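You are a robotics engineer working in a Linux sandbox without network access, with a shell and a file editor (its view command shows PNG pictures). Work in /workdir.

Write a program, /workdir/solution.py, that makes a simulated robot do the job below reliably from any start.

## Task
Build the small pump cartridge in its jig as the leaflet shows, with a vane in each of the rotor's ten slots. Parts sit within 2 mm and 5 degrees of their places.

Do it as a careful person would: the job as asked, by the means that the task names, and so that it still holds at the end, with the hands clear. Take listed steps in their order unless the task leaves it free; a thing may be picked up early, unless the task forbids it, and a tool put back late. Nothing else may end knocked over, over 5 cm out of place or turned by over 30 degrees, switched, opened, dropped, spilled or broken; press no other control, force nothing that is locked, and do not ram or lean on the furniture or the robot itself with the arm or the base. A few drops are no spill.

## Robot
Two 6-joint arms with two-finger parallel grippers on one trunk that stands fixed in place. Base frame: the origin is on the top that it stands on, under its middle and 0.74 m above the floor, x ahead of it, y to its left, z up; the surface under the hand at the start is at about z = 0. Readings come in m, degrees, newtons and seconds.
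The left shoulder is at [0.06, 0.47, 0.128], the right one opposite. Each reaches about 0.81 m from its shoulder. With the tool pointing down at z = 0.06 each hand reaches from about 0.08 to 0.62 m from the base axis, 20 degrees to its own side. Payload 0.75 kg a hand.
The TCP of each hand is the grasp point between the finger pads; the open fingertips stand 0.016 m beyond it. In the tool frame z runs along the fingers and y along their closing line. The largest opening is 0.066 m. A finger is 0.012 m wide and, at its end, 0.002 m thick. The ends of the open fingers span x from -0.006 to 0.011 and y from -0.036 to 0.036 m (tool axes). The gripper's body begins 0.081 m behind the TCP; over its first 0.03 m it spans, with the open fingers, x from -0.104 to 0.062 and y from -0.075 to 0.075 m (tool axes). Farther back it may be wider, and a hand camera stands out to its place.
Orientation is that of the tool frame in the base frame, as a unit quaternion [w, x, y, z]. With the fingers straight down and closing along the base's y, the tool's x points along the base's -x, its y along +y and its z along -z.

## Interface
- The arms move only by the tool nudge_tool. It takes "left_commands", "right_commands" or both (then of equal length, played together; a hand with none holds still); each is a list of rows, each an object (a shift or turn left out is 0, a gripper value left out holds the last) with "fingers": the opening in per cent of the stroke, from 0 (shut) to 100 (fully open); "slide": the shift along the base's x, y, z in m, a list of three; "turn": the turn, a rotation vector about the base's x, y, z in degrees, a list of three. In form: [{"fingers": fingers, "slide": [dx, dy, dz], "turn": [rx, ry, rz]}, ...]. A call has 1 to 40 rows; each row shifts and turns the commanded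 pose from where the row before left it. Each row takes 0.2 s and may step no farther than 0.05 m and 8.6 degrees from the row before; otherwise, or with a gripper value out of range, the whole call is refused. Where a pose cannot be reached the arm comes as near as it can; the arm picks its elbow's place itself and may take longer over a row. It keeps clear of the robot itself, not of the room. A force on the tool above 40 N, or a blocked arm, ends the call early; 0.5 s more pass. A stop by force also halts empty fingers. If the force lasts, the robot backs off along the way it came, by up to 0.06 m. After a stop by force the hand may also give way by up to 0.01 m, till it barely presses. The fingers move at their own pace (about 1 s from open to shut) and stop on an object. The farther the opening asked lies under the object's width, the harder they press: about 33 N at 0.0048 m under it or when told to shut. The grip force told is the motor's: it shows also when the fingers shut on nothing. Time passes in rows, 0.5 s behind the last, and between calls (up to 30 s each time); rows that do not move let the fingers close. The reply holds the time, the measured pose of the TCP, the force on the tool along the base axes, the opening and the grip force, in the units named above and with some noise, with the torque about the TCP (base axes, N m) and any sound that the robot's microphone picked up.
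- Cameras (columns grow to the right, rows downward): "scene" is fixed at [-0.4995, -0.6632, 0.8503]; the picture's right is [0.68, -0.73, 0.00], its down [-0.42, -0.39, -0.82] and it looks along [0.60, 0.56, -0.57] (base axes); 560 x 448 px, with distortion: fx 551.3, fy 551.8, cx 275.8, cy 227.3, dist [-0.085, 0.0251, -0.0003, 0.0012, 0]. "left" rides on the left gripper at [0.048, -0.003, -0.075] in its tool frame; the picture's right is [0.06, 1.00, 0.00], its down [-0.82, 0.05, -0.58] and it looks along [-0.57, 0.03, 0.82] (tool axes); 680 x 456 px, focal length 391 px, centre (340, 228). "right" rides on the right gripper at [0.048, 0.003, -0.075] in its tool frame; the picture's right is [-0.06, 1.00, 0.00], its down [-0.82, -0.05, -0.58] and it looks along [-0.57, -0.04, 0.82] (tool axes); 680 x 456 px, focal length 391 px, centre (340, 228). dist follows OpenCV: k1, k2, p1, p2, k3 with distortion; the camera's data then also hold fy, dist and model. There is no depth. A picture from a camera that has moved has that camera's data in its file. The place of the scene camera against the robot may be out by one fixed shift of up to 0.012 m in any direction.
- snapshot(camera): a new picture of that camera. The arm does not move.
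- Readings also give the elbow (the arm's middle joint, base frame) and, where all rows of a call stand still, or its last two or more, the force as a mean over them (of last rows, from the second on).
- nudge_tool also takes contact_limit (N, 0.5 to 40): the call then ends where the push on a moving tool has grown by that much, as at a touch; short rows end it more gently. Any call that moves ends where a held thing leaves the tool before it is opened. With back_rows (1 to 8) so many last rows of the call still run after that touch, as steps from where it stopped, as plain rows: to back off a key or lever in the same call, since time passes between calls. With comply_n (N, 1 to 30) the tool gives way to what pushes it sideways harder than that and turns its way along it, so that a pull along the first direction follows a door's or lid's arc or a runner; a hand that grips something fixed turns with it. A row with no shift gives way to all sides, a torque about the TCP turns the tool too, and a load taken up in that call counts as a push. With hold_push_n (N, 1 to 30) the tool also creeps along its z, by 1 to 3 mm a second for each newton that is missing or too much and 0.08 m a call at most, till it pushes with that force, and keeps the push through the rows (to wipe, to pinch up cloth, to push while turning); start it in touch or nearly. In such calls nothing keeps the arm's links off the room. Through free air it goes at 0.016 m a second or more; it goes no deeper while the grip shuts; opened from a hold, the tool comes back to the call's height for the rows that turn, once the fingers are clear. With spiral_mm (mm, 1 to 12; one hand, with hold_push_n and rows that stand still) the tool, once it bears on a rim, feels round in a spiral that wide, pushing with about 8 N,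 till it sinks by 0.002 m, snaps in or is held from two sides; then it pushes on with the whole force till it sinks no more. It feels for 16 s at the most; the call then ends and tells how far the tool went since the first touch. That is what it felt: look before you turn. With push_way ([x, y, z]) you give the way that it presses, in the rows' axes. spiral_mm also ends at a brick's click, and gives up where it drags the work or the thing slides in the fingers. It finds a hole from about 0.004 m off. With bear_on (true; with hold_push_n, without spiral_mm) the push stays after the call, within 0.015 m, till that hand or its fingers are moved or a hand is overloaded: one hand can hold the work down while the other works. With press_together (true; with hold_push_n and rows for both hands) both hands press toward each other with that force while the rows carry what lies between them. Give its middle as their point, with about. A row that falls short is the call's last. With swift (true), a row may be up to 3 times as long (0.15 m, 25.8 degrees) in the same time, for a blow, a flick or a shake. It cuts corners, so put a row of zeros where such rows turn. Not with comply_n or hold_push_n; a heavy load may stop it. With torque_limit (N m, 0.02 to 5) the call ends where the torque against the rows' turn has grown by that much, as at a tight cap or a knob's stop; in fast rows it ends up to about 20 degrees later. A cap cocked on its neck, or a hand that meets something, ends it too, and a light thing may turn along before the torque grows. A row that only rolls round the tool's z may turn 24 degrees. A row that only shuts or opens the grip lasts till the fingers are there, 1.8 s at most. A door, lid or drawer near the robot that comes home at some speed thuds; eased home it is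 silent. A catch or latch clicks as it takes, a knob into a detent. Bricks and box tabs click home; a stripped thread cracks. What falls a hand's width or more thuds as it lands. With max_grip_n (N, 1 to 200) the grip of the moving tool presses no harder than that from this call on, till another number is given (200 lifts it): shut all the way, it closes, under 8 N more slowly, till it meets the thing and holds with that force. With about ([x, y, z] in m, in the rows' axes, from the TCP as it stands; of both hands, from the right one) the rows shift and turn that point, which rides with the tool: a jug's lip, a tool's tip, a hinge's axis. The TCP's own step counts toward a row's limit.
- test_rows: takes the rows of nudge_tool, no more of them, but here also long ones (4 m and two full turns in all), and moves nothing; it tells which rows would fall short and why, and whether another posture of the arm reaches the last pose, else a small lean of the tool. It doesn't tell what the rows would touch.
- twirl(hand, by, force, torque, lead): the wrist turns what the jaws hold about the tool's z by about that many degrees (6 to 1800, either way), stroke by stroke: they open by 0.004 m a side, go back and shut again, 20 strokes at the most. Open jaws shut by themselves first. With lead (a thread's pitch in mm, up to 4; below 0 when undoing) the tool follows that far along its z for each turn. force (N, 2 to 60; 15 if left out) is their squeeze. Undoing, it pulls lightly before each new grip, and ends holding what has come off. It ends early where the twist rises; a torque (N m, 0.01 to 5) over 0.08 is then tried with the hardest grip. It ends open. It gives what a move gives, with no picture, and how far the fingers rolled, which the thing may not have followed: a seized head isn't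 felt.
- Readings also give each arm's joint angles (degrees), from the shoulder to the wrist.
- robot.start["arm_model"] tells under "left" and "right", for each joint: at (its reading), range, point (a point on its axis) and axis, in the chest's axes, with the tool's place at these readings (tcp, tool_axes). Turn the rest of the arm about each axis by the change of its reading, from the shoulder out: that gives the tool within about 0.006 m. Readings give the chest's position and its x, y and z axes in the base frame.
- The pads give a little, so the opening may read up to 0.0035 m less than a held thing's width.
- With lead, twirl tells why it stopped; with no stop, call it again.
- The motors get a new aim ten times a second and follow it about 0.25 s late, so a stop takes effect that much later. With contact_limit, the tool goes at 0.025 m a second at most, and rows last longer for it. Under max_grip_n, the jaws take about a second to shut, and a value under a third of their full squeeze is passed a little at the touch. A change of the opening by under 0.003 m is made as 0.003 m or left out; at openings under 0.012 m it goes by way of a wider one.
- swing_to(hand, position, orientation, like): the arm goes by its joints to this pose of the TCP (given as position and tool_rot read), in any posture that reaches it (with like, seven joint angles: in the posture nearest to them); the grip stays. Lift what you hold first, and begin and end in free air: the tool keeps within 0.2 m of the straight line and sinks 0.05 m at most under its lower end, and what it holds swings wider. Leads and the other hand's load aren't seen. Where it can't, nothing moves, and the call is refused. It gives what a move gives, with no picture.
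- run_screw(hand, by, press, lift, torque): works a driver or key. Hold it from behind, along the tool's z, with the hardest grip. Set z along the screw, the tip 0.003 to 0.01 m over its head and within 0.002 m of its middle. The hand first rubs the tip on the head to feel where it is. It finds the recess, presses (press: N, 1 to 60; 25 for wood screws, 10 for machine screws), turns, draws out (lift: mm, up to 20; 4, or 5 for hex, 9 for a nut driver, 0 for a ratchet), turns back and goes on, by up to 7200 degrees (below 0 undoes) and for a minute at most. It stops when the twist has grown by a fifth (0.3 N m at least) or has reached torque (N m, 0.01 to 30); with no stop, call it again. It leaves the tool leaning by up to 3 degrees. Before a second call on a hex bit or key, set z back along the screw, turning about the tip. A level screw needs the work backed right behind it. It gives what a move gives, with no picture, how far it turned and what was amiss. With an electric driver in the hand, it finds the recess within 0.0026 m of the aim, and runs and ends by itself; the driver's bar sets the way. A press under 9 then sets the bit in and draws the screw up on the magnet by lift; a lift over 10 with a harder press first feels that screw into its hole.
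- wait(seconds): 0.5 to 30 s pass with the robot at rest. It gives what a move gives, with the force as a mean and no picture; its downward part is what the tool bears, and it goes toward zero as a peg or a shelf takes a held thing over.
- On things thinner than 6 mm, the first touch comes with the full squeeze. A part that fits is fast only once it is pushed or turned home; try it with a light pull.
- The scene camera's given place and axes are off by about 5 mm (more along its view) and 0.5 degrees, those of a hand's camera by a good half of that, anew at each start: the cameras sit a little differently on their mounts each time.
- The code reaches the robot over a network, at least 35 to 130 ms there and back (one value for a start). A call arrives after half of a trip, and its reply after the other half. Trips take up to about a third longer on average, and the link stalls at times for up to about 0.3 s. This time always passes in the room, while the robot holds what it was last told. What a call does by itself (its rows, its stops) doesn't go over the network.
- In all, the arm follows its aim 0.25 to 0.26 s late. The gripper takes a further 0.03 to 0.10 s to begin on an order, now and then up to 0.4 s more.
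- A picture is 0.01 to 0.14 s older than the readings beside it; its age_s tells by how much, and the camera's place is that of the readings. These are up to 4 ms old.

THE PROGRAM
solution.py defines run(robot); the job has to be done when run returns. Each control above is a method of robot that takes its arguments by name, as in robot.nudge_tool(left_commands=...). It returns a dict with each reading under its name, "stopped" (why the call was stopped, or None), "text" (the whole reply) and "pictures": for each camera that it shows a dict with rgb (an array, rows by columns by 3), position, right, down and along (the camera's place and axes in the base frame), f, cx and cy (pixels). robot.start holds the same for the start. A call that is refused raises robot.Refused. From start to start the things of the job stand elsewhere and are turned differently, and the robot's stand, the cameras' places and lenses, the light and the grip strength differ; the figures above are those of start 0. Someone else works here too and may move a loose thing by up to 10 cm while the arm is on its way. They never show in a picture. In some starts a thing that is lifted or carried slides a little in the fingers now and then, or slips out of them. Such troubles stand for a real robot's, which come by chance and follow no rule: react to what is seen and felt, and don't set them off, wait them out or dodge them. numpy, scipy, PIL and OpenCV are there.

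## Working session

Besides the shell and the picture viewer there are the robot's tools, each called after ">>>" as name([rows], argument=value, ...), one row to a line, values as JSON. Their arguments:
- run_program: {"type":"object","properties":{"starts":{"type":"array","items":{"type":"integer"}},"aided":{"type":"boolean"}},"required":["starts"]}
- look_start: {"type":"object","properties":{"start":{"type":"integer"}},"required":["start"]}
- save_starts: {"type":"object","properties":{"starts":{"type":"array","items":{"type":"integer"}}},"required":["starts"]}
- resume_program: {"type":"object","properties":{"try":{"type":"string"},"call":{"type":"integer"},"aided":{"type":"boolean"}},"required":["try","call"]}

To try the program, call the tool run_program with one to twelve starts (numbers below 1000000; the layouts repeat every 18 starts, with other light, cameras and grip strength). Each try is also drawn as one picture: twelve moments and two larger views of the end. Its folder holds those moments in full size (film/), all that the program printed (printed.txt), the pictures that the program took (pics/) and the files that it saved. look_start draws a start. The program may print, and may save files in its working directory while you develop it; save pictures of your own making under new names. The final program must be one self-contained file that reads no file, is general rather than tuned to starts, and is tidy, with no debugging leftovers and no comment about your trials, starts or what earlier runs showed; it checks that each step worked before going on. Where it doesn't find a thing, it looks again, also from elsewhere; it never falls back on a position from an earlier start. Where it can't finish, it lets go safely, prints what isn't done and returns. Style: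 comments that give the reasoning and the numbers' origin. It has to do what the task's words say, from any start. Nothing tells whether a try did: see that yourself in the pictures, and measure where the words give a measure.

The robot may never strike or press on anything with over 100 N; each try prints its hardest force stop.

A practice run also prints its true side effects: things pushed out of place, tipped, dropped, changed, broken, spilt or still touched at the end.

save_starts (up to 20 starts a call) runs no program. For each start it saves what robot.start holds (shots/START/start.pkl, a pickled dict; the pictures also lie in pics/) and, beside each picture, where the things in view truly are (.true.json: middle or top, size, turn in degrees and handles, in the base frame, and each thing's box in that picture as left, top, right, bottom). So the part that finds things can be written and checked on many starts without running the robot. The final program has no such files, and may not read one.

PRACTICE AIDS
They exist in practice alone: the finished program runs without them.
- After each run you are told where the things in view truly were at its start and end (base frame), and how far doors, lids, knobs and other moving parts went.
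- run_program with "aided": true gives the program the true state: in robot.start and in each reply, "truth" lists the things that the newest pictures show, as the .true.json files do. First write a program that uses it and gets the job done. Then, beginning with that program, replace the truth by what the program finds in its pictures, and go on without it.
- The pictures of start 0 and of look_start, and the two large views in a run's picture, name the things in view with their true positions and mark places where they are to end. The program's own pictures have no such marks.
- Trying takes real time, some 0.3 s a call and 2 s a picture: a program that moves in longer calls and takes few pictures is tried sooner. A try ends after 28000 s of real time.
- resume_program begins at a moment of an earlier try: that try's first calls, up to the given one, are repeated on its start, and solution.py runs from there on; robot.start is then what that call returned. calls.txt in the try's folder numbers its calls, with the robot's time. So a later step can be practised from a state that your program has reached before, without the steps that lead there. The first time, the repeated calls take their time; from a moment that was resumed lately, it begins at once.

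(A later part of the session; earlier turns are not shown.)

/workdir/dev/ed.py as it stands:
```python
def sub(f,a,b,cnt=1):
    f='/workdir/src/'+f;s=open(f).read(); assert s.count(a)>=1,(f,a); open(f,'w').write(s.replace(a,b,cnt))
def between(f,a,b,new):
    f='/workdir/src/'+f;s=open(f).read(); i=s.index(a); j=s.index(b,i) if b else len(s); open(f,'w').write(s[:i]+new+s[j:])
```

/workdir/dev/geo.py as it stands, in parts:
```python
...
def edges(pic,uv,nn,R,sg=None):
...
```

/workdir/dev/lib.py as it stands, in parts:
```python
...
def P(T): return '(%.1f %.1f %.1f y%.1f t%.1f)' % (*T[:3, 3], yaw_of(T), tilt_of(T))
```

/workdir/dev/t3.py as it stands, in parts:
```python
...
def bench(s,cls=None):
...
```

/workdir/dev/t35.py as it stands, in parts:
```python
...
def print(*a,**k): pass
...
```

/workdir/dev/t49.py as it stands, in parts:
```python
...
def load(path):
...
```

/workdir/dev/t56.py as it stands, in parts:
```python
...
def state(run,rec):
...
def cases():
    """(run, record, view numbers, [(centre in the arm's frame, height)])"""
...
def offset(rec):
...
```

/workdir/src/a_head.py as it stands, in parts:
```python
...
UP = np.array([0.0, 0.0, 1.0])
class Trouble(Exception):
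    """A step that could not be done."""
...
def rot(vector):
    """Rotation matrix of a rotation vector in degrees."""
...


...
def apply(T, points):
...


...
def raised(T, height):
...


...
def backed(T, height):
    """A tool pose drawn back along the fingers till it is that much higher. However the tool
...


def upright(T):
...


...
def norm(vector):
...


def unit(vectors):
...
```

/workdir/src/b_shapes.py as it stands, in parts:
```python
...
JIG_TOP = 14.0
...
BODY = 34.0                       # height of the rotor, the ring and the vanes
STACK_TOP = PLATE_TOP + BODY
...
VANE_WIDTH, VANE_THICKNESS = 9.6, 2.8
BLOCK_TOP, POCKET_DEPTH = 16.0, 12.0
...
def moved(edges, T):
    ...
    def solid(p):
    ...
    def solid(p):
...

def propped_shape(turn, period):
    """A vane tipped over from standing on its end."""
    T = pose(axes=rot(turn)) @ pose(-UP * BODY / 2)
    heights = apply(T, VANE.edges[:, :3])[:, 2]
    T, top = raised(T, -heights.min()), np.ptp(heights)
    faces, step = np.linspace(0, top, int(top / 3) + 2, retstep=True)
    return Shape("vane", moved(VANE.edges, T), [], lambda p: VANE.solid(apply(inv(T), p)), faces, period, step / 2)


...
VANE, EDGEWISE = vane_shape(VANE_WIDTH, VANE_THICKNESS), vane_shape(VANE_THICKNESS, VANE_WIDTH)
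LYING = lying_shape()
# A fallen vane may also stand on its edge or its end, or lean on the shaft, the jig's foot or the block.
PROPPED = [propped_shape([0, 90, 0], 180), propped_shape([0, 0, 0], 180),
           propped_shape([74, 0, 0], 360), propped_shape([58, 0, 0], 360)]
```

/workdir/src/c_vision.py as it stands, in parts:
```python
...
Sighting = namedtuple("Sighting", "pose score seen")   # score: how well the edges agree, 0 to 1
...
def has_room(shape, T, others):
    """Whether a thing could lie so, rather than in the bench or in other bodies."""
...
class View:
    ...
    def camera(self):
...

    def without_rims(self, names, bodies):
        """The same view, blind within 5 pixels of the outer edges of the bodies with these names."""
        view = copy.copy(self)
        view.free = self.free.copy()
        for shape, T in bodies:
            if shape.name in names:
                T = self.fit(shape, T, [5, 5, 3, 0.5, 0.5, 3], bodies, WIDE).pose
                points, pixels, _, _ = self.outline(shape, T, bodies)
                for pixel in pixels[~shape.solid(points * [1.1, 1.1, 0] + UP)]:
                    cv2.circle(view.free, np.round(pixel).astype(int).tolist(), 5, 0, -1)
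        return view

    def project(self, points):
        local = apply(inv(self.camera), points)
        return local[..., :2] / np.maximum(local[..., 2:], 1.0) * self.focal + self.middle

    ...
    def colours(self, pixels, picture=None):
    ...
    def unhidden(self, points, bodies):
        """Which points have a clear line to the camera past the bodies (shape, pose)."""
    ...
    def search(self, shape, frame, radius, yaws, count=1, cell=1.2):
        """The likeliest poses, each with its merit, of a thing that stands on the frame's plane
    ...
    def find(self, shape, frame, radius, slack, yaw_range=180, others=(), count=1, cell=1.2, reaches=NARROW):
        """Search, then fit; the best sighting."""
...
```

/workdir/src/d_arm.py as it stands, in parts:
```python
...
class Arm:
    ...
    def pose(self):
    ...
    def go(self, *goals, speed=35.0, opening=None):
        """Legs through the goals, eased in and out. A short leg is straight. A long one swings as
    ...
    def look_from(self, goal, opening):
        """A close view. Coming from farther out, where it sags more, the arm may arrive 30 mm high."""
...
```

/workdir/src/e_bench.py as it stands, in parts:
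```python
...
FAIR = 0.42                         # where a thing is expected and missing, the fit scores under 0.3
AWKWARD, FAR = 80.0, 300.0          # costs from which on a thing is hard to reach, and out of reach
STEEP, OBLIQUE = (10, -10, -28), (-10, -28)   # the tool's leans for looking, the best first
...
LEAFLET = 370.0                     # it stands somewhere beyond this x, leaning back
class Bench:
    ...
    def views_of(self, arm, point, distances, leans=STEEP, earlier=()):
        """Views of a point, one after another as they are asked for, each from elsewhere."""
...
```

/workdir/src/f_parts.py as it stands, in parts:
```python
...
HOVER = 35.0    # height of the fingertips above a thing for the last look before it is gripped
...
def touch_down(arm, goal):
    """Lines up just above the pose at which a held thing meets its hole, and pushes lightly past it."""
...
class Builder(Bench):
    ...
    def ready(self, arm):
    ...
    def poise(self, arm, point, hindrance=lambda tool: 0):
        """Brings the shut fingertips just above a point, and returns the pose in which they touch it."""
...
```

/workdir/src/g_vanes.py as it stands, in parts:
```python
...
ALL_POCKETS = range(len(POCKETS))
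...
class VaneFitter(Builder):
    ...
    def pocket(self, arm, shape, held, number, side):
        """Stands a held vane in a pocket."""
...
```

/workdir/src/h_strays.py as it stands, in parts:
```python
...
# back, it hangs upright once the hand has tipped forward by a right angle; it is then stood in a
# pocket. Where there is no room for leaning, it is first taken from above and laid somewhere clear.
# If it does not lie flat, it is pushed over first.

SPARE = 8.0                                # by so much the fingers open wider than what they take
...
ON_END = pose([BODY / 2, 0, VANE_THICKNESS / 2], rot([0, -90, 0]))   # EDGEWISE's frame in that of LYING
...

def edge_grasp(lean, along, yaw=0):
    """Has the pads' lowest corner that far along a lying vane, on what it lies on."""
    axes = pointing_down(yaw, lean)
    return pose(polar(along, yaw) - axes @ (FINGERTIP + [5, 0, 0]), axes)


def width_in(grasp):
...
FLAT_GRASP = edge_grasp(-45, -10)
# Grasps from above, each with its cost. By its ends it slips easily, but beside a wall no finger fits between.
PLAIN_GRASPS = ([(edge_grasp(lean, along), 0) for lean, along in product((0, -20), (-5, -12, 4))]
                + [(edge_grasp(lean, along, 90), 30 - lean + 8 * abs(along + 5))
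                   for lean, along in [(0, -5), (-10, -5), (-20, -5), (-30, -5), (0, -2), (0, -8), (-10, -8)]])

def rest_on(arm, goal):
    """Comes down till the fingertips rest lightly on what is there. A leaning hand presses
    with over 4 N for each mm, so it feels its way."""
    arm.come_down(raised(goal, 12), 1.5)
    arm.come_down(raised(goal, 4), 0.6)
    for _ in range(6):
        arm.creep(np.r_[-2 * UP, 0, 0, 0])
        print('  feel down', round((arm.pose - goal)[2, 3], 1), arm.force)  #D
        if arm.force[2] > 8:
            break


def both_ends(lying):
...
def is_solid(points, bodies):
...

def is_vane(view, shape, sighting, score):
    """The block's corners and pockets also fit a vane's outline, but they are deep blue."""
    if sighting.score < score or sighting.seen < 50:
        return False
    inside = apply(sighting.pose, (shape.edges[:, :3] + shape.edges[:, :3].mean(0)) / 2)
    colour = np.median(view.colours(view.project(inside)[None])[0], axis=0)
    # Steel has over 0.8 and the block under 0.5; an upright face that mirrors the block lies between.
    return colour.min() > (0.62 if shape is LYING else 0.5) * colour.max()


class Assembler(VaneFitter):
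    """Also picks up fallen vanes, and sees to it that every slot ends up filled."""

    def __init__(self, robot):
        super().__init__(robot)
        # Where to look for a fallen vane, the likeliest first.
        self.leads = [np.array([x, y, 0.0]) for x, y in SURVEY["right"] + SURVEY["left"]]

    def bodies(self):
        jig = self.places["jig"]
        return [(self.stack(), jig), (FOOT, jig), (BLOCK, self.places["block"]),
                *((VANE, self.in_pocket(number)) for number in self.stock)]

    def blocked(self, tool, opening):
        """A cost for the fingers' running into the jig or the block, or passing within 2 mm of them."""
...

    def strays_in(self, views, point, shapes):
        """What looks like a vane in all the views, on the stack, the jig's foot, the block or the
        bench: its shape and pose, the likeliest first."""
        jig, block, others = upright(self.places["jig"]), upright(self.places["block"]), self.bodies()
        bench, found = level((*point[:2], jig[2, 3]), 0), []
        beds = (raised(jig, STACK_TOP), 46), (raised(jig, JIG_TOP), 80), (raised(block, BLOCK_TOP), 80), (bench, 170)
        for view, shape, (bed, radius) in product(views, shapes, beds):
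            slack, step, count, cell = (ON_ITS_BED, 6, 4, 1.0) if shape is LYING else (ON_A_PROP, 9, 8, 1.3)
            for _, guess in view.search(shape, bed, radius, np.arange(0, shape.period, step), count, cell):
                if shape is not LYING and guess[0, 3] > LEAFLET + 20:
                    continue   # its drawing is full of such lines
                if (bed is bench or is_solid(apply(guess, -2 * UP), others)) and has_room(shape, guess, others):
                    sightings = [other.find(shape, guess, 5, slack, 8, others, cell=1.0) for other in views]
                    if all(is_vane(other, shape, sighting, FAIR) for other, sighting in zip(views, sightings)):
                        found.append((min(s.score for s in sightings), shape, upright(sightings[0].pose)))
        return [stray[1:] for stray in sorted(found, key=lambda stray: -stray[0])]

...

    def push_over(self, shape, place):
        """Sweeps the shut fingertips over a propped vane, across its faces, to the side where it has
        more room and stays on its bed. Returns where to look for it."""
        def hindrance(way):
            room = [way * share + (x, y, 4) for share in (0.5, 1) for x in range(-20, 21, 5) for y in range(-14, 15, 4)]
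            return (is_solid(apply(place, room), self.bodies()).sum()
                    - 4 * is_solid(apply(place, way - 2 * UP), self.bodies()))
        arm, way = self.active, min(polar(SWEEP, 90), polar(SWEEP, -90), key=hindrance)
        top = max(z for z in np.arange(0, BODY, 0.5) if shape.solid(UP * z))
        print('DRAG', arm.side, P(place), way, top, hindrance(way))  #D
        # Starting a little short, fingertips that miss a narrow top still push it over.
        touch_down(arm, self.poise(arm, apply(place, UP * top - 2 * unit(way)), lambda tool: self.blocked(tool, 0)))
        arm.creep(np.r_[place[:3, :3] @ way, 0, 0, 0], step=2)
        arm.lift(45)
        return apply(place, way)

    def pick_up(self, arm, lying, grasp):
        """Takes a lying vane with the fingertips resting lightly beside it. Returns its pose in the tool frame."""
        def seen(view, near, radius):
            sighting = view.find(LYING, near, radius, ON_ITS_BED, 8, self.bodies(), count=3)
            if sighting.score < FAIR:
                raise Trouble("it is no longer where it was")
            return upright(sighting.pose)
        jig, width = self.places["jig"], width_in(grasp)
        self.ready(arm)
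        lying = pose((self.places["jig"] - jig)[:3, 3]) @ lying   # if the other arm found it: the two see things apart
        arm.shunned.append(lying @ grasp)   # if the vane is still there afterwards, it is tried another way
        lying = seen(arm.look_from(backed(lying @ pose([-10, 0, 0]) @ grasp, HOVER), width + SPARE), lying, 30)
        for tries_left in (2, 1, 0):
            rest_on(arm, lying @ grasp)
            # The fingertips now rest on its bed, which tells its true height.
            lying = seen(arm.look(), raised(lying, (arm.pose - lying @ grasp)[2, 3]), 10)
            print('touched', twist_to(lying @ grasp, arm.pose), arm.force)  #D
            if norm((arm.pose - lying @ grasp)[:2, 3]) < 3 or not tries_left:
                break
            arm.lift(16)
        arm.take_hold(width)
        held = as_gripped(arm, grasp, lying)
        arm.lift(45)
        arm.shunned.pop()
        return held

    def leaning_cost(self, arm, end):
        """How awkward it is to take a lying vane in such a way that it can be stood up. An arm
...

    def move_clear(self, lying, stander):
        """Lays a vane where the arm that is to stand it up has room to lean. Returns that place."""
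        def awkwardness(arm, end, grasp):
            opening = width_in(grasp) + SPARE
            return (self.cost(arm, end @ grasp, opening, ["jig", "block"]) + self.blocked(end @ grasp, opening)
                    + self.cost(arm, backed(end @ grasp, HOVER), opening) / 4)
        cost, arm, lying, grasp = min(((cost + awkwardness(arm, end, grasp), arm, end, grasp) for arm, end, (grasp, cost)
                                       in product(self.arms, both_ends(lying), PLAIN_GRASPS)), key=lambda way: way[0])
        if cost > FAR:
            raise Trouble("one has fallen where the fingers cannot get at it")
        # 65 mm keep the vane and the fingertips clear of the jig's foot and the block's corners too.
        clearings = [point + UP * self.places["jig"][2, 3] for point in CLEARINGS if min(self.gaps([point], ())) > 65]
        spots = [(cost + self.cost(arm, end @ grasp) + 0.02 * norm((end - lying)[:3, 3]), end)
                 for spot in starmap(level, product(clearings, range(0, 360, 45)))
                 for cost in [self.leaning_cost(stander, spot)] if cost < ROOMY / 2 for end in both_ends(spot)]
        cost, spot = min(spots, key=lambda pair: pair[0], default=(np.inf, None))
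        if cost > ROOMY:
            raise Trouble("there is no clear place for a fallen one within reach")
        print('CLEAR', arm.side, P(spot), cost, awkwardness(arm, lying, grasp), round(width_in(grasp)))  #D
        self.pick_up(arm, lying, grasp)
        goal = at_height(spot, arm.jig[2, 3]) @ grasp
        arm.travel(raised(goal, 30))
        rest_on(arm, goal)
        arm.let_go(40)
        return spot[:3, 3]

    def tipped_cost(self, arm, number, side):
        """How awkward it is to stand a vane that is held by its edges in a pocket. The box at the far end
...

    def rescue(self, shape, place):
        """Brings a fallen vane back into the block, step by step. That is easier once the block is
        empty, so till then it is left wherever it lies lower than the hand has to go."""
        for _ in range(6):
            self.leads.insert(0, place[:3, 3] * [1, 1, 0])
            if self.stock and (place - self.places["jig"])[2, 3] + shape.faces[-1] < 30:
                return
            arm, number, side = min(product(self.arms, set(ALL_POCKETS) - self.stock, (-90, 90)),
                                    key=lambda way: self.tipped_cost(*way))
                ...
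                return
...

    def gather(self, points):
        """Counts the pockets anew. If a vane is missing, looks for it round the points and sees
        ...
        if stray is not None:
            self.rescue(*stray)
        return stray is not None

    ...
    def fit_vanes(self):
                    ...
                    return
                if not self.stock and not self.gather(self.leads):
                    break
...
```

```bash
cd /workdir/dev && cat > t58.py <<'E'
import pickle,numpy as np,collections
R=pickle.load(open('/tmp/r57.pkl','rb'))
G=collections.OrderedDict();FP=[]
def ok(c): return c['seen']>=50 and c['f'][2]>.62 and c['f'][0]>20
for run,n,vis,res,t in R:
    true=[c for c in res if c['dv']<13]
    best=max(true,key=lambda c:c['sc']*(.5+.5*ok(c)),default=None)
    G.setdefault((run,tuple(np.round(np.array(vis[0][0])/4)*4),vis[0][1]),[]).append('-' if best is None else '%d:%.0f/%.0f/%.0f'%(best['k'],100*best['sc'],best['f'][0],100*best['f'][2]))
    fp=[c for c in res if c['d']>22 and ok(c)]
    FP.append(sorted([(round(c['sc'],2),run,n,c['k'],c['bed'],c['seen'],np.round(c['f'],1).tolist(),c['mid'].round().tolist()) for c in fp],reverse=True))
for k,v in G.items(): print(k[0][1:3],k[0][9:],np.array(k[1]).astype(int),k[2],' '.join(v))
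for th in (.35,.4,.45,.5,.55): print(th,np.mean([sum(f[0]>th for f in F) for F in FP]))
for f in sorted([F[0] for F in FP if F],reverse=True)[:25]: print(f)
E
python3 t58.py
```

```text
56 13 [ 204 -236    4] 10 3:38/78/100 1:54/89/100 1:38/74/98 1:47/89/99 3:47/106/98 1:45/73/98 1:46/69/99 4:38/69/99
56 15 [ 320 -204    4] 10 1:57/71/96 4:47/51/96 1:32/58/96 1:56/77/99
56 15 [ 336 -200   16] 30 1:24/74/68 1:42/68/85 1:47/71/92 2:28/51/96 2:40/68/98
56 2 [328 -48  32] 34 2:69/26/59 2:71/116/83 2:75/22/64 3:42/42/70 4:38/5/40 4:34/58/39 2:68/65/74 2:67/73/89
56 2 [328 -64  28] 25 4:53/71/79 4:56/112/99 4:71/94/97 4:57/79/100
56 5 [172 100   4] 10 - 1:69/149/84 3:45/73/85 4:45/90/82
56 9 [224 -68  44] 34 3:37/13/37
57 15 [ 316 -172    4] 10 3:31/70/97 3:49/83/99
57 2 [212 -40   4] 10 1:76/165/99 1:79/172/99 1:64/174/99 1:50/168/99 4:54/139/99 1:48/210/99
57 2 [288  -8  44] 34 3:28/4/41
57 2 [292 -16  40] 34 2:38/37/96 1:55/162/99
57 3 [232 264   4] 10 - 4:32/81/98 1:65/99/99
57 7 [172  60  40] 34 - 2:32/148/49 2:41/128/46
57 9 [ 256 -112   20] 10 1:68/150/98 1:57/190/98 1:79/109/96 1:58/74/95
57 9 [ 256 -108   20] 10 1:78/146/97
57 9 [292 -16   4] 10 1:79/105/97
58 0 [ 352 -144    4] 10 1:63/202/97 1:79/150/97 1:70/171/96 1:45/119/97 3:57/182/96
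58 0 [ 320 -104    4] 10 1:69/172/97 1:60/147/97 3:53/159/95 1:67/137/97 1:46/87/96
58 0 [332 -72   4] 10 3:36/118/98 1:66/162/96 1:67/179/100 1:51/136/93 3:33/101/95 1:62/142/97
58 1 [168 -60   4] 10 1:71/67/96 1:39/72/99 1:71/72/96
58 12 [224 -32   4] 10 2:45/61/97 -
58 13 [288 -24   8] 20 - 4:62/77/99 4:63/81/97 4:55/52/98 4:44/49/100 4:52/40/98 4:59/48/98 4:55/68/98
58 13 [ 272 -168   20] 10 4:39/117/92 1:44/109/94 1:62/90/94 3:43/108/91 2:81/24/97 1:67/84/95
58 15 [ 368 -152   20] 10 2:46/75/99 1:61/160/99 1:42/76/100 1:75/140/99 1:78/110/98 1:65/138/98
58 5 [232  64   4] 10 1:49/75/97 1:54/62/97 1:47/83/93 1:55/130/98
55 0 [ 224 -168   28] 35 4:40/12/73 1:36/54/79 1:37/61/89 3:39/21/49 1:62/61/98
55 0 [ 224 -168   28] 36 -
55 0 [ 200 -160   32] 34 - 2:66/42/61 4:28/30/51 2:71/40/96
55 12 [272 124  84] 34 2:60/89/97 2:38/62/95 2:62/76/97 2:68/89/98
55 12 [240 -88  20] 10 1:64/108/97 1:62/213/99 1:82/230/99 1:60/106/98 1:73/217/96
55 12 [352 -92   8] 13 1:53/125/96 1:42/117/97
55 12 [312 -60   8] 20 4:64/78/97 1:60/127/98 4:65/71/96 2:67/39/96 1:52/67/96
55 13 [280 -40   4] 10 3:43/43/98 1:72/53/97 3:50/78/97 2:38/32/99
55 15 [ 288 -168    4] 10 1:36/94/98 1:67/118/99 1:64/70/99 1:68/100/99
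55 2 [356  -4   8] 19 4:67/88/98 4:63/82/99 4:65/82/99 4:65/95/98
55 2 [288  16  32] 34 2:68/45/79 2:68/109/73 4:34/55/60 2:66/33/77 2:61/78/53 2:72/54/52 4:39/31/70 3:54/85/80 2:63/72/76 4:24/42/54 4:71/50/99 3:74/66/99
55 2 [276 168  72] 13 3:67/219/99 3:39/43/100
55 5 [232 -16  20] 10 1:52/89/94 2:31/52/76 3:50/59/85 1:67/44/88 1:51/93/94
55 7 [256  56   8] 14 1:89/59/98 1:68/88/97 1:60/92/97 2:58/37/97 - 1:63/98/97
0.35 5.927272727272728
0.4 3.3515151515151516
0.45 2.012121212121212
0.5 1.2121212121212122
0.55 0.7212121212121212
(0.9, '058_start5', 181, 2, 3, 73, [23.7, 14.9, 0.9, 1.0, 152.9], [341.0, 203.0, 17.0])
(0.89, '058_start1', 90, 2, 1, 73, [32.8, 19.6, 0.9, 1.0, 134.4], [315.0, 50.0, 31.0])
(0.87, '058_start13', 73, 1, 3, 72, [35.4, 5.3, 1.0, 1.0, 138.8], [359.0, 72.0, 5.0])
(0.84, '058_start13', 81, 2, 1, 74, [27.0, 8.4, 1.0, 1.0, 135.8], [228.0, 75.0, 31.0])
(0.84, '055_start2', 75, 2, 1, 76, [42.0, 12.4, 1.0, 1.0, 146.5], [225.0, 156.0, 31.0])
(0.82, '055_start2', 55, 2, 1, 71, [20.6, 9.2, 0.9, 1.0, 92.7], [287.0, 109.0, 31.0])
(0.81, '055_start7', 64, 2, 1, 75, [58.4, 35.7, 0.9, 1.0, 131.6], [310.0, 179.0, 31.0])
(0.81, '055_start7', 59, 2, 1, 78, [35.7, 34.5, 0.9, 1.0, 146.9], [310.0, 184.0, 31.0])
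(0.8, '055_start7', 63, 2, 3, 57, [44.2, 28.8, 0.9, 1.0, 128.1], [324.0, 181.0, 17.0])
(0.8, '055_start12', 47, 2, 1, 79, [44.8, 36.3, 0.9, 1.0, 152.8], [310.0, 185.0, 31.0])
(0.79, '058_start0', 81, 2, 1, 73, [79.4, 25.0, 0.9, 1.0, 155.4], [225.0, 86.0, 31.0])
(0.78, '058_start13', 71, 4, 2, 53, [90.0, 87.8, 0.7, 0.0, 102.2], [251.0, -105.0, 26.0])
(0.78, '056_start5', 81, 2, 1, 74, [42.9, 23.9, 0.9, 1.0, 154.4], [225.0, 158.0, 31.0])
(0.78, '055_start7', 58, 2, 1, 72, [45.0, 6.8, 0.9, 1.0, 127.7], [314.0, 141.0, 31.0])
(0.77, '055_start2', 77, 3, 1, 59, [31.1, 19.2, 1.0, 1.0, 208.6], [321.0, 112.0, 20.0])
(0.77, '055_start12', 49, 2, 1, 71, [64.3, 24.7, 1.0, 1.0, 138.1], [223.0, 149.0, 31.0])
(0.76, '058_start15', 71, 2, 1, 52, [28.6, 16.4, 0.9, 0.0, 118.3], [234.0, 23.0, 31.0])
(0.76, '058_start0', 236, 4, 3, 130, [27.7, 12.6, 0.9, 1.0, 108.5], [301.0, -27.0, 10.0])
(0.76, '056_start2', 78, 4, 2, 149, [30.0, 25.0, 1.0, 1.0, 136.8], [288.0, 61.0, 24.0])
(0.75, '058_start13', 82, 2, 3, 50, [37.9, 11.5, 1.0, 1.0, 131.4], [340.0, 84.0, 17.0])
(0.75, '058_start1', 78, 2, 1, 73, [25.9, 21.7, 0.9, 1.0, 139.5], [314.0, 75.0, 31.0])
(0.75, '057_start9', 83, 2, 1, 76, [46.2, 30.1, 0.9, 1.0, 167.0], [319.0, 163.0, 31.0])
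(0.73, '056_start5', 61, 2, 2, 55, [38.6, 8.9, 0.9, 0.0, 66.0], [256.0, -48.0, 32.0])
(0.72, '058_start5', 177, 2, 3, 65, [55.3, 16.8, 0.9, 1.0, 140.3], [326.0, 179.0, 17.0])
(0.72, '057_start9', 57, 3, 3, 71, [105.2, 66.0, 1.0, 1.0, 115.9], [189.0, -8.0, 6.0])
```

```bash
cd /workdir/dev && cat > t58.py <<'E'
import pickle,numpy as np,collections
R=pickle.load(open('/tmp/r57.pkl','rb'))
def run(ok,show=0):
    G=collections.OrderedDict();FP=[];cnt=collections.Counter()
    for run,n,vis,res,t in R:
        good=sorted([c for c in res if ok(c)],key=lambda c:-c['sc'])
        rank=[i for i,c in enumerate(good) if c['dv']<13]
        G.setdefault((run,tuple(np.round(np.array(vis[0][0])/8)),vis[0][1]),[]).append(rank[0] if rank else None)
        fp=[c for c in good if c['d']>22];FP+=[(round(c['sc'],2),run,n,c['k'],c['bed'],c['seen'],np.round(c['f'],1).tolist(),c['mid'].round().tolist()) for c in fp]
        cnt.update((c['k'],c['bed']) for c in fp)
    e=[x for k,v in G.items() if k[2]==10 for x in v];o=[x for k,v in G.items() if k[2]!=10 for x in v]
    print('edge %d/%d first %d; other %d/%d; cases missed %d/%d; fp/view %.2f'%(sum(x is not None for x in e),len(e),sum(x==0 for x in e),sum(x is not None for x in o),len(o),sum(all(x is None for x in v) for v in G.values()),len(G),len(FP)/len(R)),dict(cnt))
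    for f in sorted(FP,reverse=True)[:show]: print('  ',f)
for sc,d in ((.42,40),(.42,50),(.42,60),(.5,40),(.5,50),(.55,45)):
    print(sc,d,end=' ');run(lambda c:c['seen']>=50 and c['sc']>sc and c['f'][2]>.62 and c['f'][0]>d and c['f'][3]>.7)
for sc,d in ((.42,.4),(.42,.5),(.42,.6)):
    print(sc,d,end=' ');run(lambda c:c['seen']>=50 and c['sc']>sc and c['f'][2]>.62 and c['f'][0]>d*c['f'][4] and c['f'][3]>.7)
run(lambda c:c['seen']>=50 and c['sc']>.42 and c['f'][2]>.62 and c['f'][0]>50 and c['f'][3]>.7 and not(c['k']==2 and c['bed']==1),22)
E
python3 t58.py | cut -c1-210
```

```text
0.42 40 edge 62/88 first 45; other 41/77; cases missed 5/38; fp/view 1.35 {(3, 1): 7, (1, 1): 6, (2, 3): 48, (1, 3): 17, (4, 3): 4, (4, 1): 6, (4, 0): 22, (2, 2): 13, (1, 2): 5, (3, 3): 7, (2, 1): 35, (1, 0): 2
0.42 50 edge 61/88 first 48; other 37/77; cases missed 5/38; fp/view 1.07 {(3, 1): 7, (1, 1): 5, (2, 3): 35, (1, 3): 14, (4, 1): 5, (4, 0): 19, (2, 2): 7, (1, 2): 4, (3, 3): 7, (1, 0): 20, (4, 3): 3, (2, 1): 21
0.42 60 edge 59/88 first 48; other 36/77; cases missed 5/38; fp/view 0.88 {(3, 1): 7, (1, 3): 12, (4, 1): 5, (4, 0): 17, (2, 2): 7, (1, 2): 3, (3, 3): 7, (2, 3): 24, (1, 0): 20, (4, 3): 3, (3, 0): 15, (2, 1): 1
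0.5 40 edge 43/88 first 36; other 36/77; cases missed 8/38; fp/view 0.52 {(3, 1): 3, (1, 3): 7, (4, 3): 1, (4, 1): 3, (3, 3): 2, (2, 1): 28, (4, 0): 7, (3, 2): 3, (2, 0): 4, (2, 3): 13, (1, 1): 2, (3, 0): 6, (2
0.5 50 edge 42/88 first 37; other 34/77; cases missed 8/38; fp/view 0.37 {(3, 1): 3, (1, 3): 7, (4, 1): 2, (3, 3): 2, (2, 1): 15, (4, 0): 4, (3, 2): 3, (2, 0): 4, (2, 3): 10, (3, 0): 6, (1, 1): 1, (2, 2): 2, (1
0.55 45 edge 37/88 first 34; other 30/77; cases missed 12/38; fp/view 0.21 {(3, 1): 2, (1, 3): 3, (2, 1): 15, (3, 3): 1, (3, 2): 1, (2, 0): 1, (4, 0): 2, (2, 3): 3, (2, 2): 1, (1, 0): 1, (4, 1): 1, (3, 0): 2, (
0.42 0.4 edge 62/88 first 49; other 41/77; cases missed 5/38; fp/view 1.08 {(4, 1): 10, (3, 1): 7, (1, 1): 6, (2, 3): 31, (1, 3): 14, (4, 0): 20, (2, 2): 9, (1, 2): 4, (1, 0): 19, (4, 3): 2, (3, 0): 15, (3, 3):
0.42 0.5 edge 57/88 first 48; other 39/77; cases missed 6/38; fp/view 0.85 {(3, 1): 7, (4, 1): 7, (1, 1): 2, (2, 3): 25, (1, 3): 12, (2, 2): 9, (1, 2): 4, (1, 0): 16, (4, 3): 1, (3, 3): 4, (2, 1): 14, (4, 0): 1
0.42 0.6 edge 54/88 first 47; other 29/77; cases missed 7/38; fp/view 0.63 {(3, 1): 6, (4, 1): 6, (1, 1): 1, (1, 3): 7, (2, 2): 9, (4, 3): 1, (4, 0): 12, (3, 2): 3, (2, 0): 10, (2, 3): 12, (3, 3): 2, (3, 0): 11
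edge 61/88 first 52; other 37/77; cases missed 5/38; fp/view 0.94 {(3, 1): 7, (1, 1): 5, (2, 3): 35, (1, 3): 14, (4, 1): 5, (4, 0): 19, (2, 2): 7, (1, 2): 4, (3, 3): 7, (1, 0): 20, (4, 3): 3, (3, 0): 17, (3, 2)
   (0.77, '055_start7', 59, 1, 2, 80, [63.8, 48.2, 0.9, 1.0, 99.9], [141.0, 35.0, 23.0])
   (0.72, '058_start5', 177, 2, 3, 65, [55.3, 16.8, 0.9, 1.0, 140.3], [326.0, 179.0, 17.0])
   (0.72, '057_start9', 57, 3, 3, 71, [105.2, 66.0, 1.0, 1.0, 115.9], [189.0, -8.0, 6.0])
   (0.69, '058_start13', 74, 1, 3, 64, [78.2, 73.0, 1.0, 1.0, 166.6], [174.0, 30.0, 5.0])
   (0.67, '058_start13', 74, 2, 3, 67, [76.4, 54.1, 1.0, 1.0, 116.0], [201.0, 22.0, 17.0])
   (0.67, '056_start2', 58, 1, 3, 67, [188.3, 82.2, 1.0, 1.0, 122.0], [305.0, -102.0, 5.0])
   (0.65, '055_start7', 60, 3, 0, 123, [92.7, 5.3, 1.0, 1.0, 131.5], [271.0, 176.0, 72.0])
   (0.64, '055_start2', 77, 4, 1, 58, [72.6, 72.5, 1.0, 1.0, 212.9], [319.0, 115.0, 24.0])
   (0.62, '058_start0', 127, 4, 0, 136, [70.8, 24.1, 1.0, 1.0, 150.8], [267.0, 66.0, 76.0])
   (0.61, '055_start5', 56, 3, 0, 122, [99.7, 8.1, 0.9, 1.0, 135.9], [271.0, 160.0, 72.0])
   (0.61, '055_start2', 45, 1, 3, 58, [75.9, 37.0, 0.7, 1.0, 116.3], [314.0, -97.0, 5.0])
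   (0.6, '056_start9', 92, 3, 1, 114, [159.5, 68.7, 1.0, 1.0, 181.9], [233.0, 94.0, 20.0])
   (0.6, '055_start0', 48, 2, 2, 116, [135.7, 31.6, 1.0, 1.0, 92.5], [189.0, -177.0, 32.0])
   (0.59, '055_start12', 49, 1, 0, 123, [85.5, 25.3, 1.0, 1.0, 98.1], [273.0, 151.0, 71.0])
   (0.57, '057_start9', 57, 3, 2, 102, [104.5, 69.1, 1.0, 1.0, 119.7], [212.0, -30.0, 22.0])
   (0.57, '055_start2', 59, 2, 3, 78, [61.8, 42.5, 0.9, 1.0, 122.8], [271.0, 48.0, 17.0])
   (0.55, '058_start0', 81, 4, 0, 129, [117.7, 34.5, 1.0, 1.0, 164.0], [264.0, 65.0, 76.0])
   (0.55, '058_start0', 79, 2, 0, 134, [63.1, 37.4, 0.9, 1.0, 34.6], [277.0, 20.0, 83.0])
   (0.55, '056_start13', 133, 3, 1, 117, [179.0, 50.6, 1.0, 1.0, 211.0], [303.0, -13.0, 20.0])
   (0.55, '055_start12', 48, 1, 3, 69, [107.3, 106.0, 1.0, 1.0, 209.9], [277.0, 301.0, 5.0])
   (0.54, '057_start2', 68, 4, 0, 118, [199.5, 128.6, 1.0, 1.0, 157.1], [288.0, 115.0, 76.0])
   (0.54, '056_start13', 133, 3, 1, 117, [158.8, 63.1, 1.0, 1.0, 156.6], [223.0, -14.0, 20.0])
```

```bash
cd /workdir && cp -r src old/src_058 && cd dev && cat > e.py <<'E'
from ed import *
sub('b_shapes.py','''def propped_shape(turn, period):
    """A vane tipped over from standing on its end."""
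    T = pose(axes=rot(turn)) @ pose(-UP * BODY / 2)
    heights = apply(T, VANE.edges[:, :3])[:, 2]
''','''def propped_shape(vane, tilt, period):
    """A vane tipped along its x from standing on its end."""
    T = pose(axes=rot([0, tilt, 0])) @ pose(-UP * BODY / 2)
    heights = apply(T, vane.edges[:, :3])[:, 2]
''')
sub('b_shapes.py','moved(VANE.edges, T), [], lambda p: VANE.solid(','moved(vane.edges, T), [], lambda p: vane.solid(')
between('b_shapes.py','PROPPED = [',None,'''ON_EDGE, ON_END = propped_shape(VANE, 90, 180), propped_shape(VANE, 0, 180)
PROPPED = [ON_EDGE, ON_END, propped_shape(EDGEWISE, 74, 360), propped_shape(EDGEWISE, 58, 360)]
''')
between('c_vision.py','    def without_rims','    def project','')
s=open('/workdir/src/h_strays.py').read().replace('ON_END','STOOD_UP');open('/workdir/src/h_strays.py','w').write(s)
sub('h_strays.py','''pocket. Where there is no room for leaning, it is first taken from above and laid somewhere clear.
# If it does not lie flat, it is pushed over first.''','''pocket. Where there is no room for that, or it leans on something, it is first taken from above
# and laid somewhere clear. If it stands on its edge or its end, it is pushed over first.''')
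between('h_strays.py','STOOD_UP = ','def edge_grasp','''STOOD_UP = pose([BODY / 2, 0, VANE_THICKNESS / 2], rot([0, -90, 0]))   # EDGEWISE's frame in that of LYING
ROOMY = 40.0                               # up to this cost, the gripper passes everything by 5 mm or more
ON_ITS_BED = [10, 10, 0.1, 0.3, 0.1, 10]   # so small a thing tells its distance badly, so its height is taken as known
ON_A_PROP = [10, 10, 0.5, 3, 3, 10]
DOUBTFUL = 0.35                            # a view that scores less than this speaks against a vane
SWEEP = 16.0                               # across a standing vane; it tips over within 5 mm


''')
between('h_strays.py','PLAIN_GRASPS = ','def rest_on','''PLAIN_GRASPS = ([(edge_grasp(*way), 0) for way in product((0, -20), (-5, -12, 4), (0, 180))]
                + [(edge_grasp(lean, along, yaw), 30 - lean + 8 * abs(along + 5)) for yaw in (90, -90)
                   for lean, along in [(0, -5), (-10, -5), (-20, -5), (-30, -5), (0, -2), (0, -8), (-10, -8)]])


''')
between('h_strays.py','def is_vane','class Assembler','''def box_of(shape):
    """A vane's middle, and the directions of its length, width and thickness."""
    middle = shape.edges[:, :3].mean(0)
    return middle, *np.linalg.svd(shape.edges[:, :3] - middle, full_matrices=False)[2]


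def end_stopped(shape):
    """For searching: with crosswise samples beyond its ends, lines that run on past them count against it."""
    middle, length, _, _ = box_of(shape)
    stops = shape.edges[abs(shape.edges[:, 3:6] @ length) > 0.9]
    stops[:, :3] += np.outer(np.sign((stops[:, :3] - middle) @ length), length) * (BODY / 2 + 2)
    stops[:, 2], stops[:, 3:6] = np.clip(stops[:, 2], 0, shape.faces[-1]), np.cross(UP, length)
    return shape._replace(edges=np.vstack([shape.edges, stops]))


def stands_out(view, shape, T):
    """Whether one of a vane's faces is of steel and differs from what lies beyond both its ends. Rims
    and the block's pockets also fit its outline, but they run on, or are deep blue."""
    middle, length, width, thickness = box_of(shape)
    faces = middle + np.outer((-0.5, 0.5), np.r_[width * VANE_WIDTH, thickness * VANE_THICKNESS]).reshape(4, 1, 3)
    inside, *beyond = (np.median(view.colours(view.project(apply(T, faces + np.outer(spots, length)))), axis=1)
                       for spots in (range(-13, 14, 2), range(21, 30, 2), range(-29, -20, 2)))
    steel = inside.min(1) > 0.62 * inside.max(1)   # steel has over 0.8 and the block under 0.5
    contrast = np.linalg.norm(inside - beyond, axis=2).min(0)
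    return (contrast * steel).max() > (15 if shape is LYING else 45)   # a flat one may look much like the bench


''')
between('h_strays.py','    def strays_in','    def push_over','''    def see_stray(self, view, shape, near, radius, count=1):
        slack = ON_ITS_BED if shape is LYING else ON_A_PROP
        sighting = view.find(shape, near, radius, slack, 8, self.bodies(), count, cell=1.0)
        score = sighting.score if stands_out(view, shape, sighting.pose) else min(0.2, sighting.score)
        return Sighting(upright(sighting.pose), score, sighting.seen)

    def strays_in(self, view, point, radius, shapes):
        """What looks like a vane round a point, on the stack, the jig's foot, the block or the bench."""
        jig, block, others = upright(self.places["jig"]), upright(self.places["block"]), self.bodies()
        beds = (raised(jig, STACK_TOP), 46), (raised(jig, JIG_TOP), 80), (raised(block, BLOCK_TOP), 80), (jig, np.inf)
        for shape, (bed, extent) in product(shapes, beds):
            frame = bed if extent < radius else pose((*point[:2], bed[2, 3]))
            step, count, cell = (6, 4, 1.0) if shape is LYING else (9, 8, 1.3)
            for merit, guess in view.search(end_stopped(shape), frame, min(extent, radius),
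                                            np.arange(0, shape.period, step), count, cell):
                # The leaflet's drawing is full of lines like a propped vane's.
                borne = (is_solid(apply(guess, -2 * UP), others) if bed is not jig
                         else shape is LYING or guess[0, 3] < LEAFLET + 30)
                if merit > 0 and borne and has_room(shape, guess, others):
                    sighting = self.see_stray(view, shape, guess, 5)
                    if sighting.score > FAIR and sighting.seen >= 50:
                        yield Stray(shape, sighting.pose, sighting.score)

    def identify(self, arm, point, earlier):
        """So small an outline also fits on other things, and a propped one shows well only from its side.
        So close looks are taken, till all the views together are for a vane or against it."""
        def weighed(stray):
            sightings = [self.see_stray(view, stray.shape, stray.pose, 4) for view in views]
            return stray._replace(score=sum(s.score - DOUBTFUL for s in sightings if s.seen >= 50))
        views, found = list(earlier), []
        for view, (against, sure) in zip(self.views_of(arm, point, (160, 170, 170), OBLIQUE, earlier),
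                                         ((-1, 0.7), (0.15, 0.6), (0.4, 0.4))):
            views.append(view)
            found += self.strays_in(view, point, 18, [LYING, *PROPPED])
            stray = max(map(weighed, found), key=lambda stray: stray.score, default=Stray(None, None, 0))
            print('STRAY?', np.round(point), stray.shape and ([s is stray.shape for s in [LYING] + PROPPED].index(True), P(stray.pose)), round(stray.score, 2))  #D
            if not against < stray.score < sure:
                return stray if stray.score >= sure else None
        return None

    def find_stray(self, points):
        """A vane near one of the points, or None."""
        refuted = []
        for point in points:
            arm = min(self.arms, key=lambda arm: norm((point - arm.chain.shoulder)[:2]) - 150 * (arm is self.active))
            self.ready(arm)
            views = list(self.views_of(arm, point, (220, 250)))
            for shapes in ([LYING], PROPPED):
                found = [stray for view in views for stray in self.strays_in(view, point, 170, shapes)]
                for shape, place, _ in sorted(found, key=lambda stray: -stray.score)[:3]:
                    middle = apply(place, box_of(shape)[0])
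                    if all(norm(middle - other) > 10 for other in refuted):
                        stray = self.identify(arm, middle, views)
                        if stray is not None:
                            return stray
                        refuted.append(middle)
        return None

''')
between('h_strays.py','    def push_over','        arm, way =','''    def push_over(self, shape, place):
        """Sweeps the shut fingertips over a standing vane, across its faces, to the side where it has
        more room and stays on its bed. Returns where to look for it."""
        def hindrance(way):
            room = [way * share + (x, y, 4) for share in (0.5, 1) for x in range(-20, 21, 5) for y in range(-14, 15, 4)]
            return (is_solid(apply(place, room), self.bodies()).sum()
                    - 4 * is_solid(apply(place, way - 2 * UP), self.bodies()))
''')
sub('h_strays.py','''        top = max(z for z in np.arange(0, BODY, 0.5) if shape.solid(UP * z))
        print('DRAG', arm.side, P(place), way, top, hindrance(way))  #D
        # Starting a little short, fingertips that miss a narrow top still push it over.
        touch_down(arm, self.poise(arm, apply(place, UP * top - 2 * unit(way)), lambda tool: self.blocked(tool, 0)))
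''','''        print('DRAG', arm.side, P(place), way, hindrance(way))  #D
        # Starting a little short, fingertips that miss its narrow top still push it over.
        start = apply(place, UP * shape.faces[-1] - 2 * unit(way))
        touch_down(arm, self.poise(arm, start, lambda tool: self.blocked(tool, 0)))
''')
between('h_strays.py','    def pick_up','        for tries_left','''    def pick_up(self, arm, shape, lying, grasp):
        """Takes a lying vane with the fingertips resting lightly beside it. Returns its pose in the tool frame."""
        def seen(view, near, radius):
            sighting = view.find(shape, near, radius, ON_ITS_BED if shape is LYING else ON_A_PROP, 8, self.bodies(), 3)
            if sighting.score < FAIR:
                raise Trouble("it is no longer where it was")
            return upright(sighting.pose)
        jig, width = self.places["jig"], width_in(grasp)
        self.ready(arm)
        lying = pose((self.places["jig"] - jig)[:3, 3]) @ lying   # if the other arm found it: the two see things apart
        arm.shunned.append(lying @ grasp)   # if the vane is still there afterwards, it is tried another way
        behind = pose(10 * unit(grasp[:3, 0] * [1, 1, 0]))
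        lying = seen(arm.look_from(backed(lying @ behind @ grasp, HOVER), width + SPARE), lying, 30)
''')
between('h_strays.py','    def move_clear','        if cost > FAR','''    def move_clear(self, shape, lying, stander):
        """Lays a vane where the arm that is to stand it up has room to lean. Returns that place."""
        def awkwardness(arm, grasp):
            opening = width_in(grasp) + SPARE
            return (self.cost(arm, lying @ grasp, opening, ["jig", "block"]) + self.blocked(lying @ grasp, opening)
                    + self.cost(arm, backed(lying @ grasp, HOVER), opening) / 4)
        cost, arm, grasp = min(((cost + awkwardness(arm, grasp), arm, grasp) for arm in self.arms
                                for grasp, cost in PLAIN_GRASPS), key=lambda way: way[0])
''')
sub('h_strays.py','awkwardness(arm, lying, grasp), round','awkwardness(arm, grasp), round')
sub('h_strays.py','self.pick_up(arm, lying, grasp)','self.pick_up(arm, shape, lying, grasp)')
between('h_strays.py','    def rescue','    def gather','''    def rescue(self, stray):
        """Brings a fallen vane back into the block, step by step. That is easier once the block is
        empty, so till then it is left wherever it lies lower than the hand has to go."""
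        for _ in range(6):
            shape, place, _ = stray
            self.leads.insert(0, place[:3, 3] * [1, 1, 0])
            if self.stock and (place - self.places["jig"])[2, 3] + shape.faces[-1] < 30:
                return
            arm, number, side = min(product(self.arms, set(ALL_POCKETS) - self.stock, (-90, 90)),
                                    key=lambda way: self.tipped_cost(*way))
            end = min(both_ends(place), key=lambda end: self.leaning_cost(arm, end))
            print('RESCUE', arm.side, shape is LYING, P(end), self.leaning_cost(arm, end), number, side, self.tipped_cost(arm, number, side))  #D
            if shape is LYING and not self.stock and self.leaning_cost(arm, end) < ROOMY:
                self.pocket(arm, EDGEWISE, self.pick_up(arm, LYING, end, FLAT_GRASP) @ STOOD_UP, number, side)
                return
            stands = shape is ON_EDGE or shape is ON_END
            point = self.push_over(shape, place) if stands else self.move_clear(shape, place, arm)
            self.leads[0] = point * [1, 1, 0]
            stray = self.find_stray(self.leads[:1])
            if stray is None:
                raise Trouble("it is not where it was put")
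        raise Trouble("it cannot be got hold of")

''')
sub('h_strays.py','self.rescue(*stray)','self.rescue(stray)')
sub('h_strays.py','''it tips over within 5 mm
''','''it tips over within 5 mm
Stray = namedtuple("Stray", "shape pose score")
''')
sub('h_strays.py','''not self.gather(self.leads):''','''not self.gather(self.leads[:1] + self.landmarks() + self.leads[1:]):''')
sub('h_strays.py','''    def bodies(self):''','''    def landmarks(self):
        """A falling vane often ends on or beside the block or the jig, which hide it from most sides."""
        return [self.places[name][:3, 3] * [1, 1, 0] for name in ("block", "jig")]

    def bodies(self):''')
E
python3 e.py; cat > t59.py <<'E'
from t56 import *
# true strays in the recorded views: found by strays_in?
def job(j):
    run,rec,n,T=j;b=state(run,rec);v=view(run,n);off=offset(rec);jig=b.places['jig']
    vis=[t for t in T if v.unhidden((t[0]+off+[0,0,t[1]*.4])[None]+[[0,0,0],[14,0,0],[-14,0,0],[0,14,0],[0,-14,0]],b.bodies()).sum()>=5 and norm(v.camera[:3,3]-t[0])<330]
    ray=v.camera[:3,:3]@unit(np.array([0,-.2,1]));point=v.camera[:3,3]+ray*(jig[2,3]-v.camera[2,3])/ray[2]
    F=list(b.strays_in(v,point,170,[LYING]));d=lambda s,t:norm((s.pose[:3,3]-off-t[0])[:2])
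    return run,n,[max([s.score for s in F if d(s,t)<13],default=0) for t in vis if t[1]<4.5],[round(s.score,2) for s in F if all(d(s,t)>22 for t in T)]
J=[(run,rec,n,T) for run,rec,ns,T in cases() if run[:3] in('055','058') and any(t[1]<4.5 for t in T) for n in ns[:2]]
with mp.Pool(2) as pool: Rr=pool.map(job,J[::2],4)
t=np.array([x for r in Rr for x in r[2]]);print(len(Rr),len(t),(t>0).mean(),np.percentile(t[t>0],[5,25,50]));print([r[:3] for r in Rr if 0 in r[2]][:20]);fp=[x for r in Rr for x in r[3]];print(len(fp)/len(Rr),sorted(fp)[-15:])
E
time python3 t59.py
```

```text
113 150 0.8866666666666667 [0.6  0.67 0.73]
[('058_start5', 129, [0]), ('058_start5', 191, [0]), ('055_start12', 56, [0, 0.7405922022399581]), ('055_start13', 60, [0, 0.6658914047670826]), ('055_start13', 68, [0.7076397810599585, 0.759400912574288, 0]), ('055_start15', 83, [0.6905293103237592, 0, 0.6278644685501856]), ('055_start2', 59, [0.7221973803319495, 0]), ('055_start5', 60, [0.7612403923516659, 0, 0.7647572565624451]), ('055_start5', 75, [0.6887273190473537, 0.7811156117869269, 0, 0.5989305019110256, 0.7874818620906389]), ('055_start7', 48, [0]), ('055_start7', 81, [0.6975290584791022, 0.6297431044572425, 0.6297431044572425, 0]), ('055_start9', 49, [0.7874204564254162, 0]), ('055_start9', 54, [0]), ('055_start9', 74, [0.656377310317783, 0, 0]), ('055_start9', 79, [0.6757760631582708, 0.8040823919889486, 0.7035510851256455, 0, 0])]
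0.4336283185840708 [0.59, 0.59, 0.59, 0.61, 0.63, 0.63, 0.64, 0.64, 0.64, 0.68, 0.73, 0.74, 0.74, 0.74, 0.86]
real	0m29.483s
user	0m52.281s
sys	0m2.071s
```

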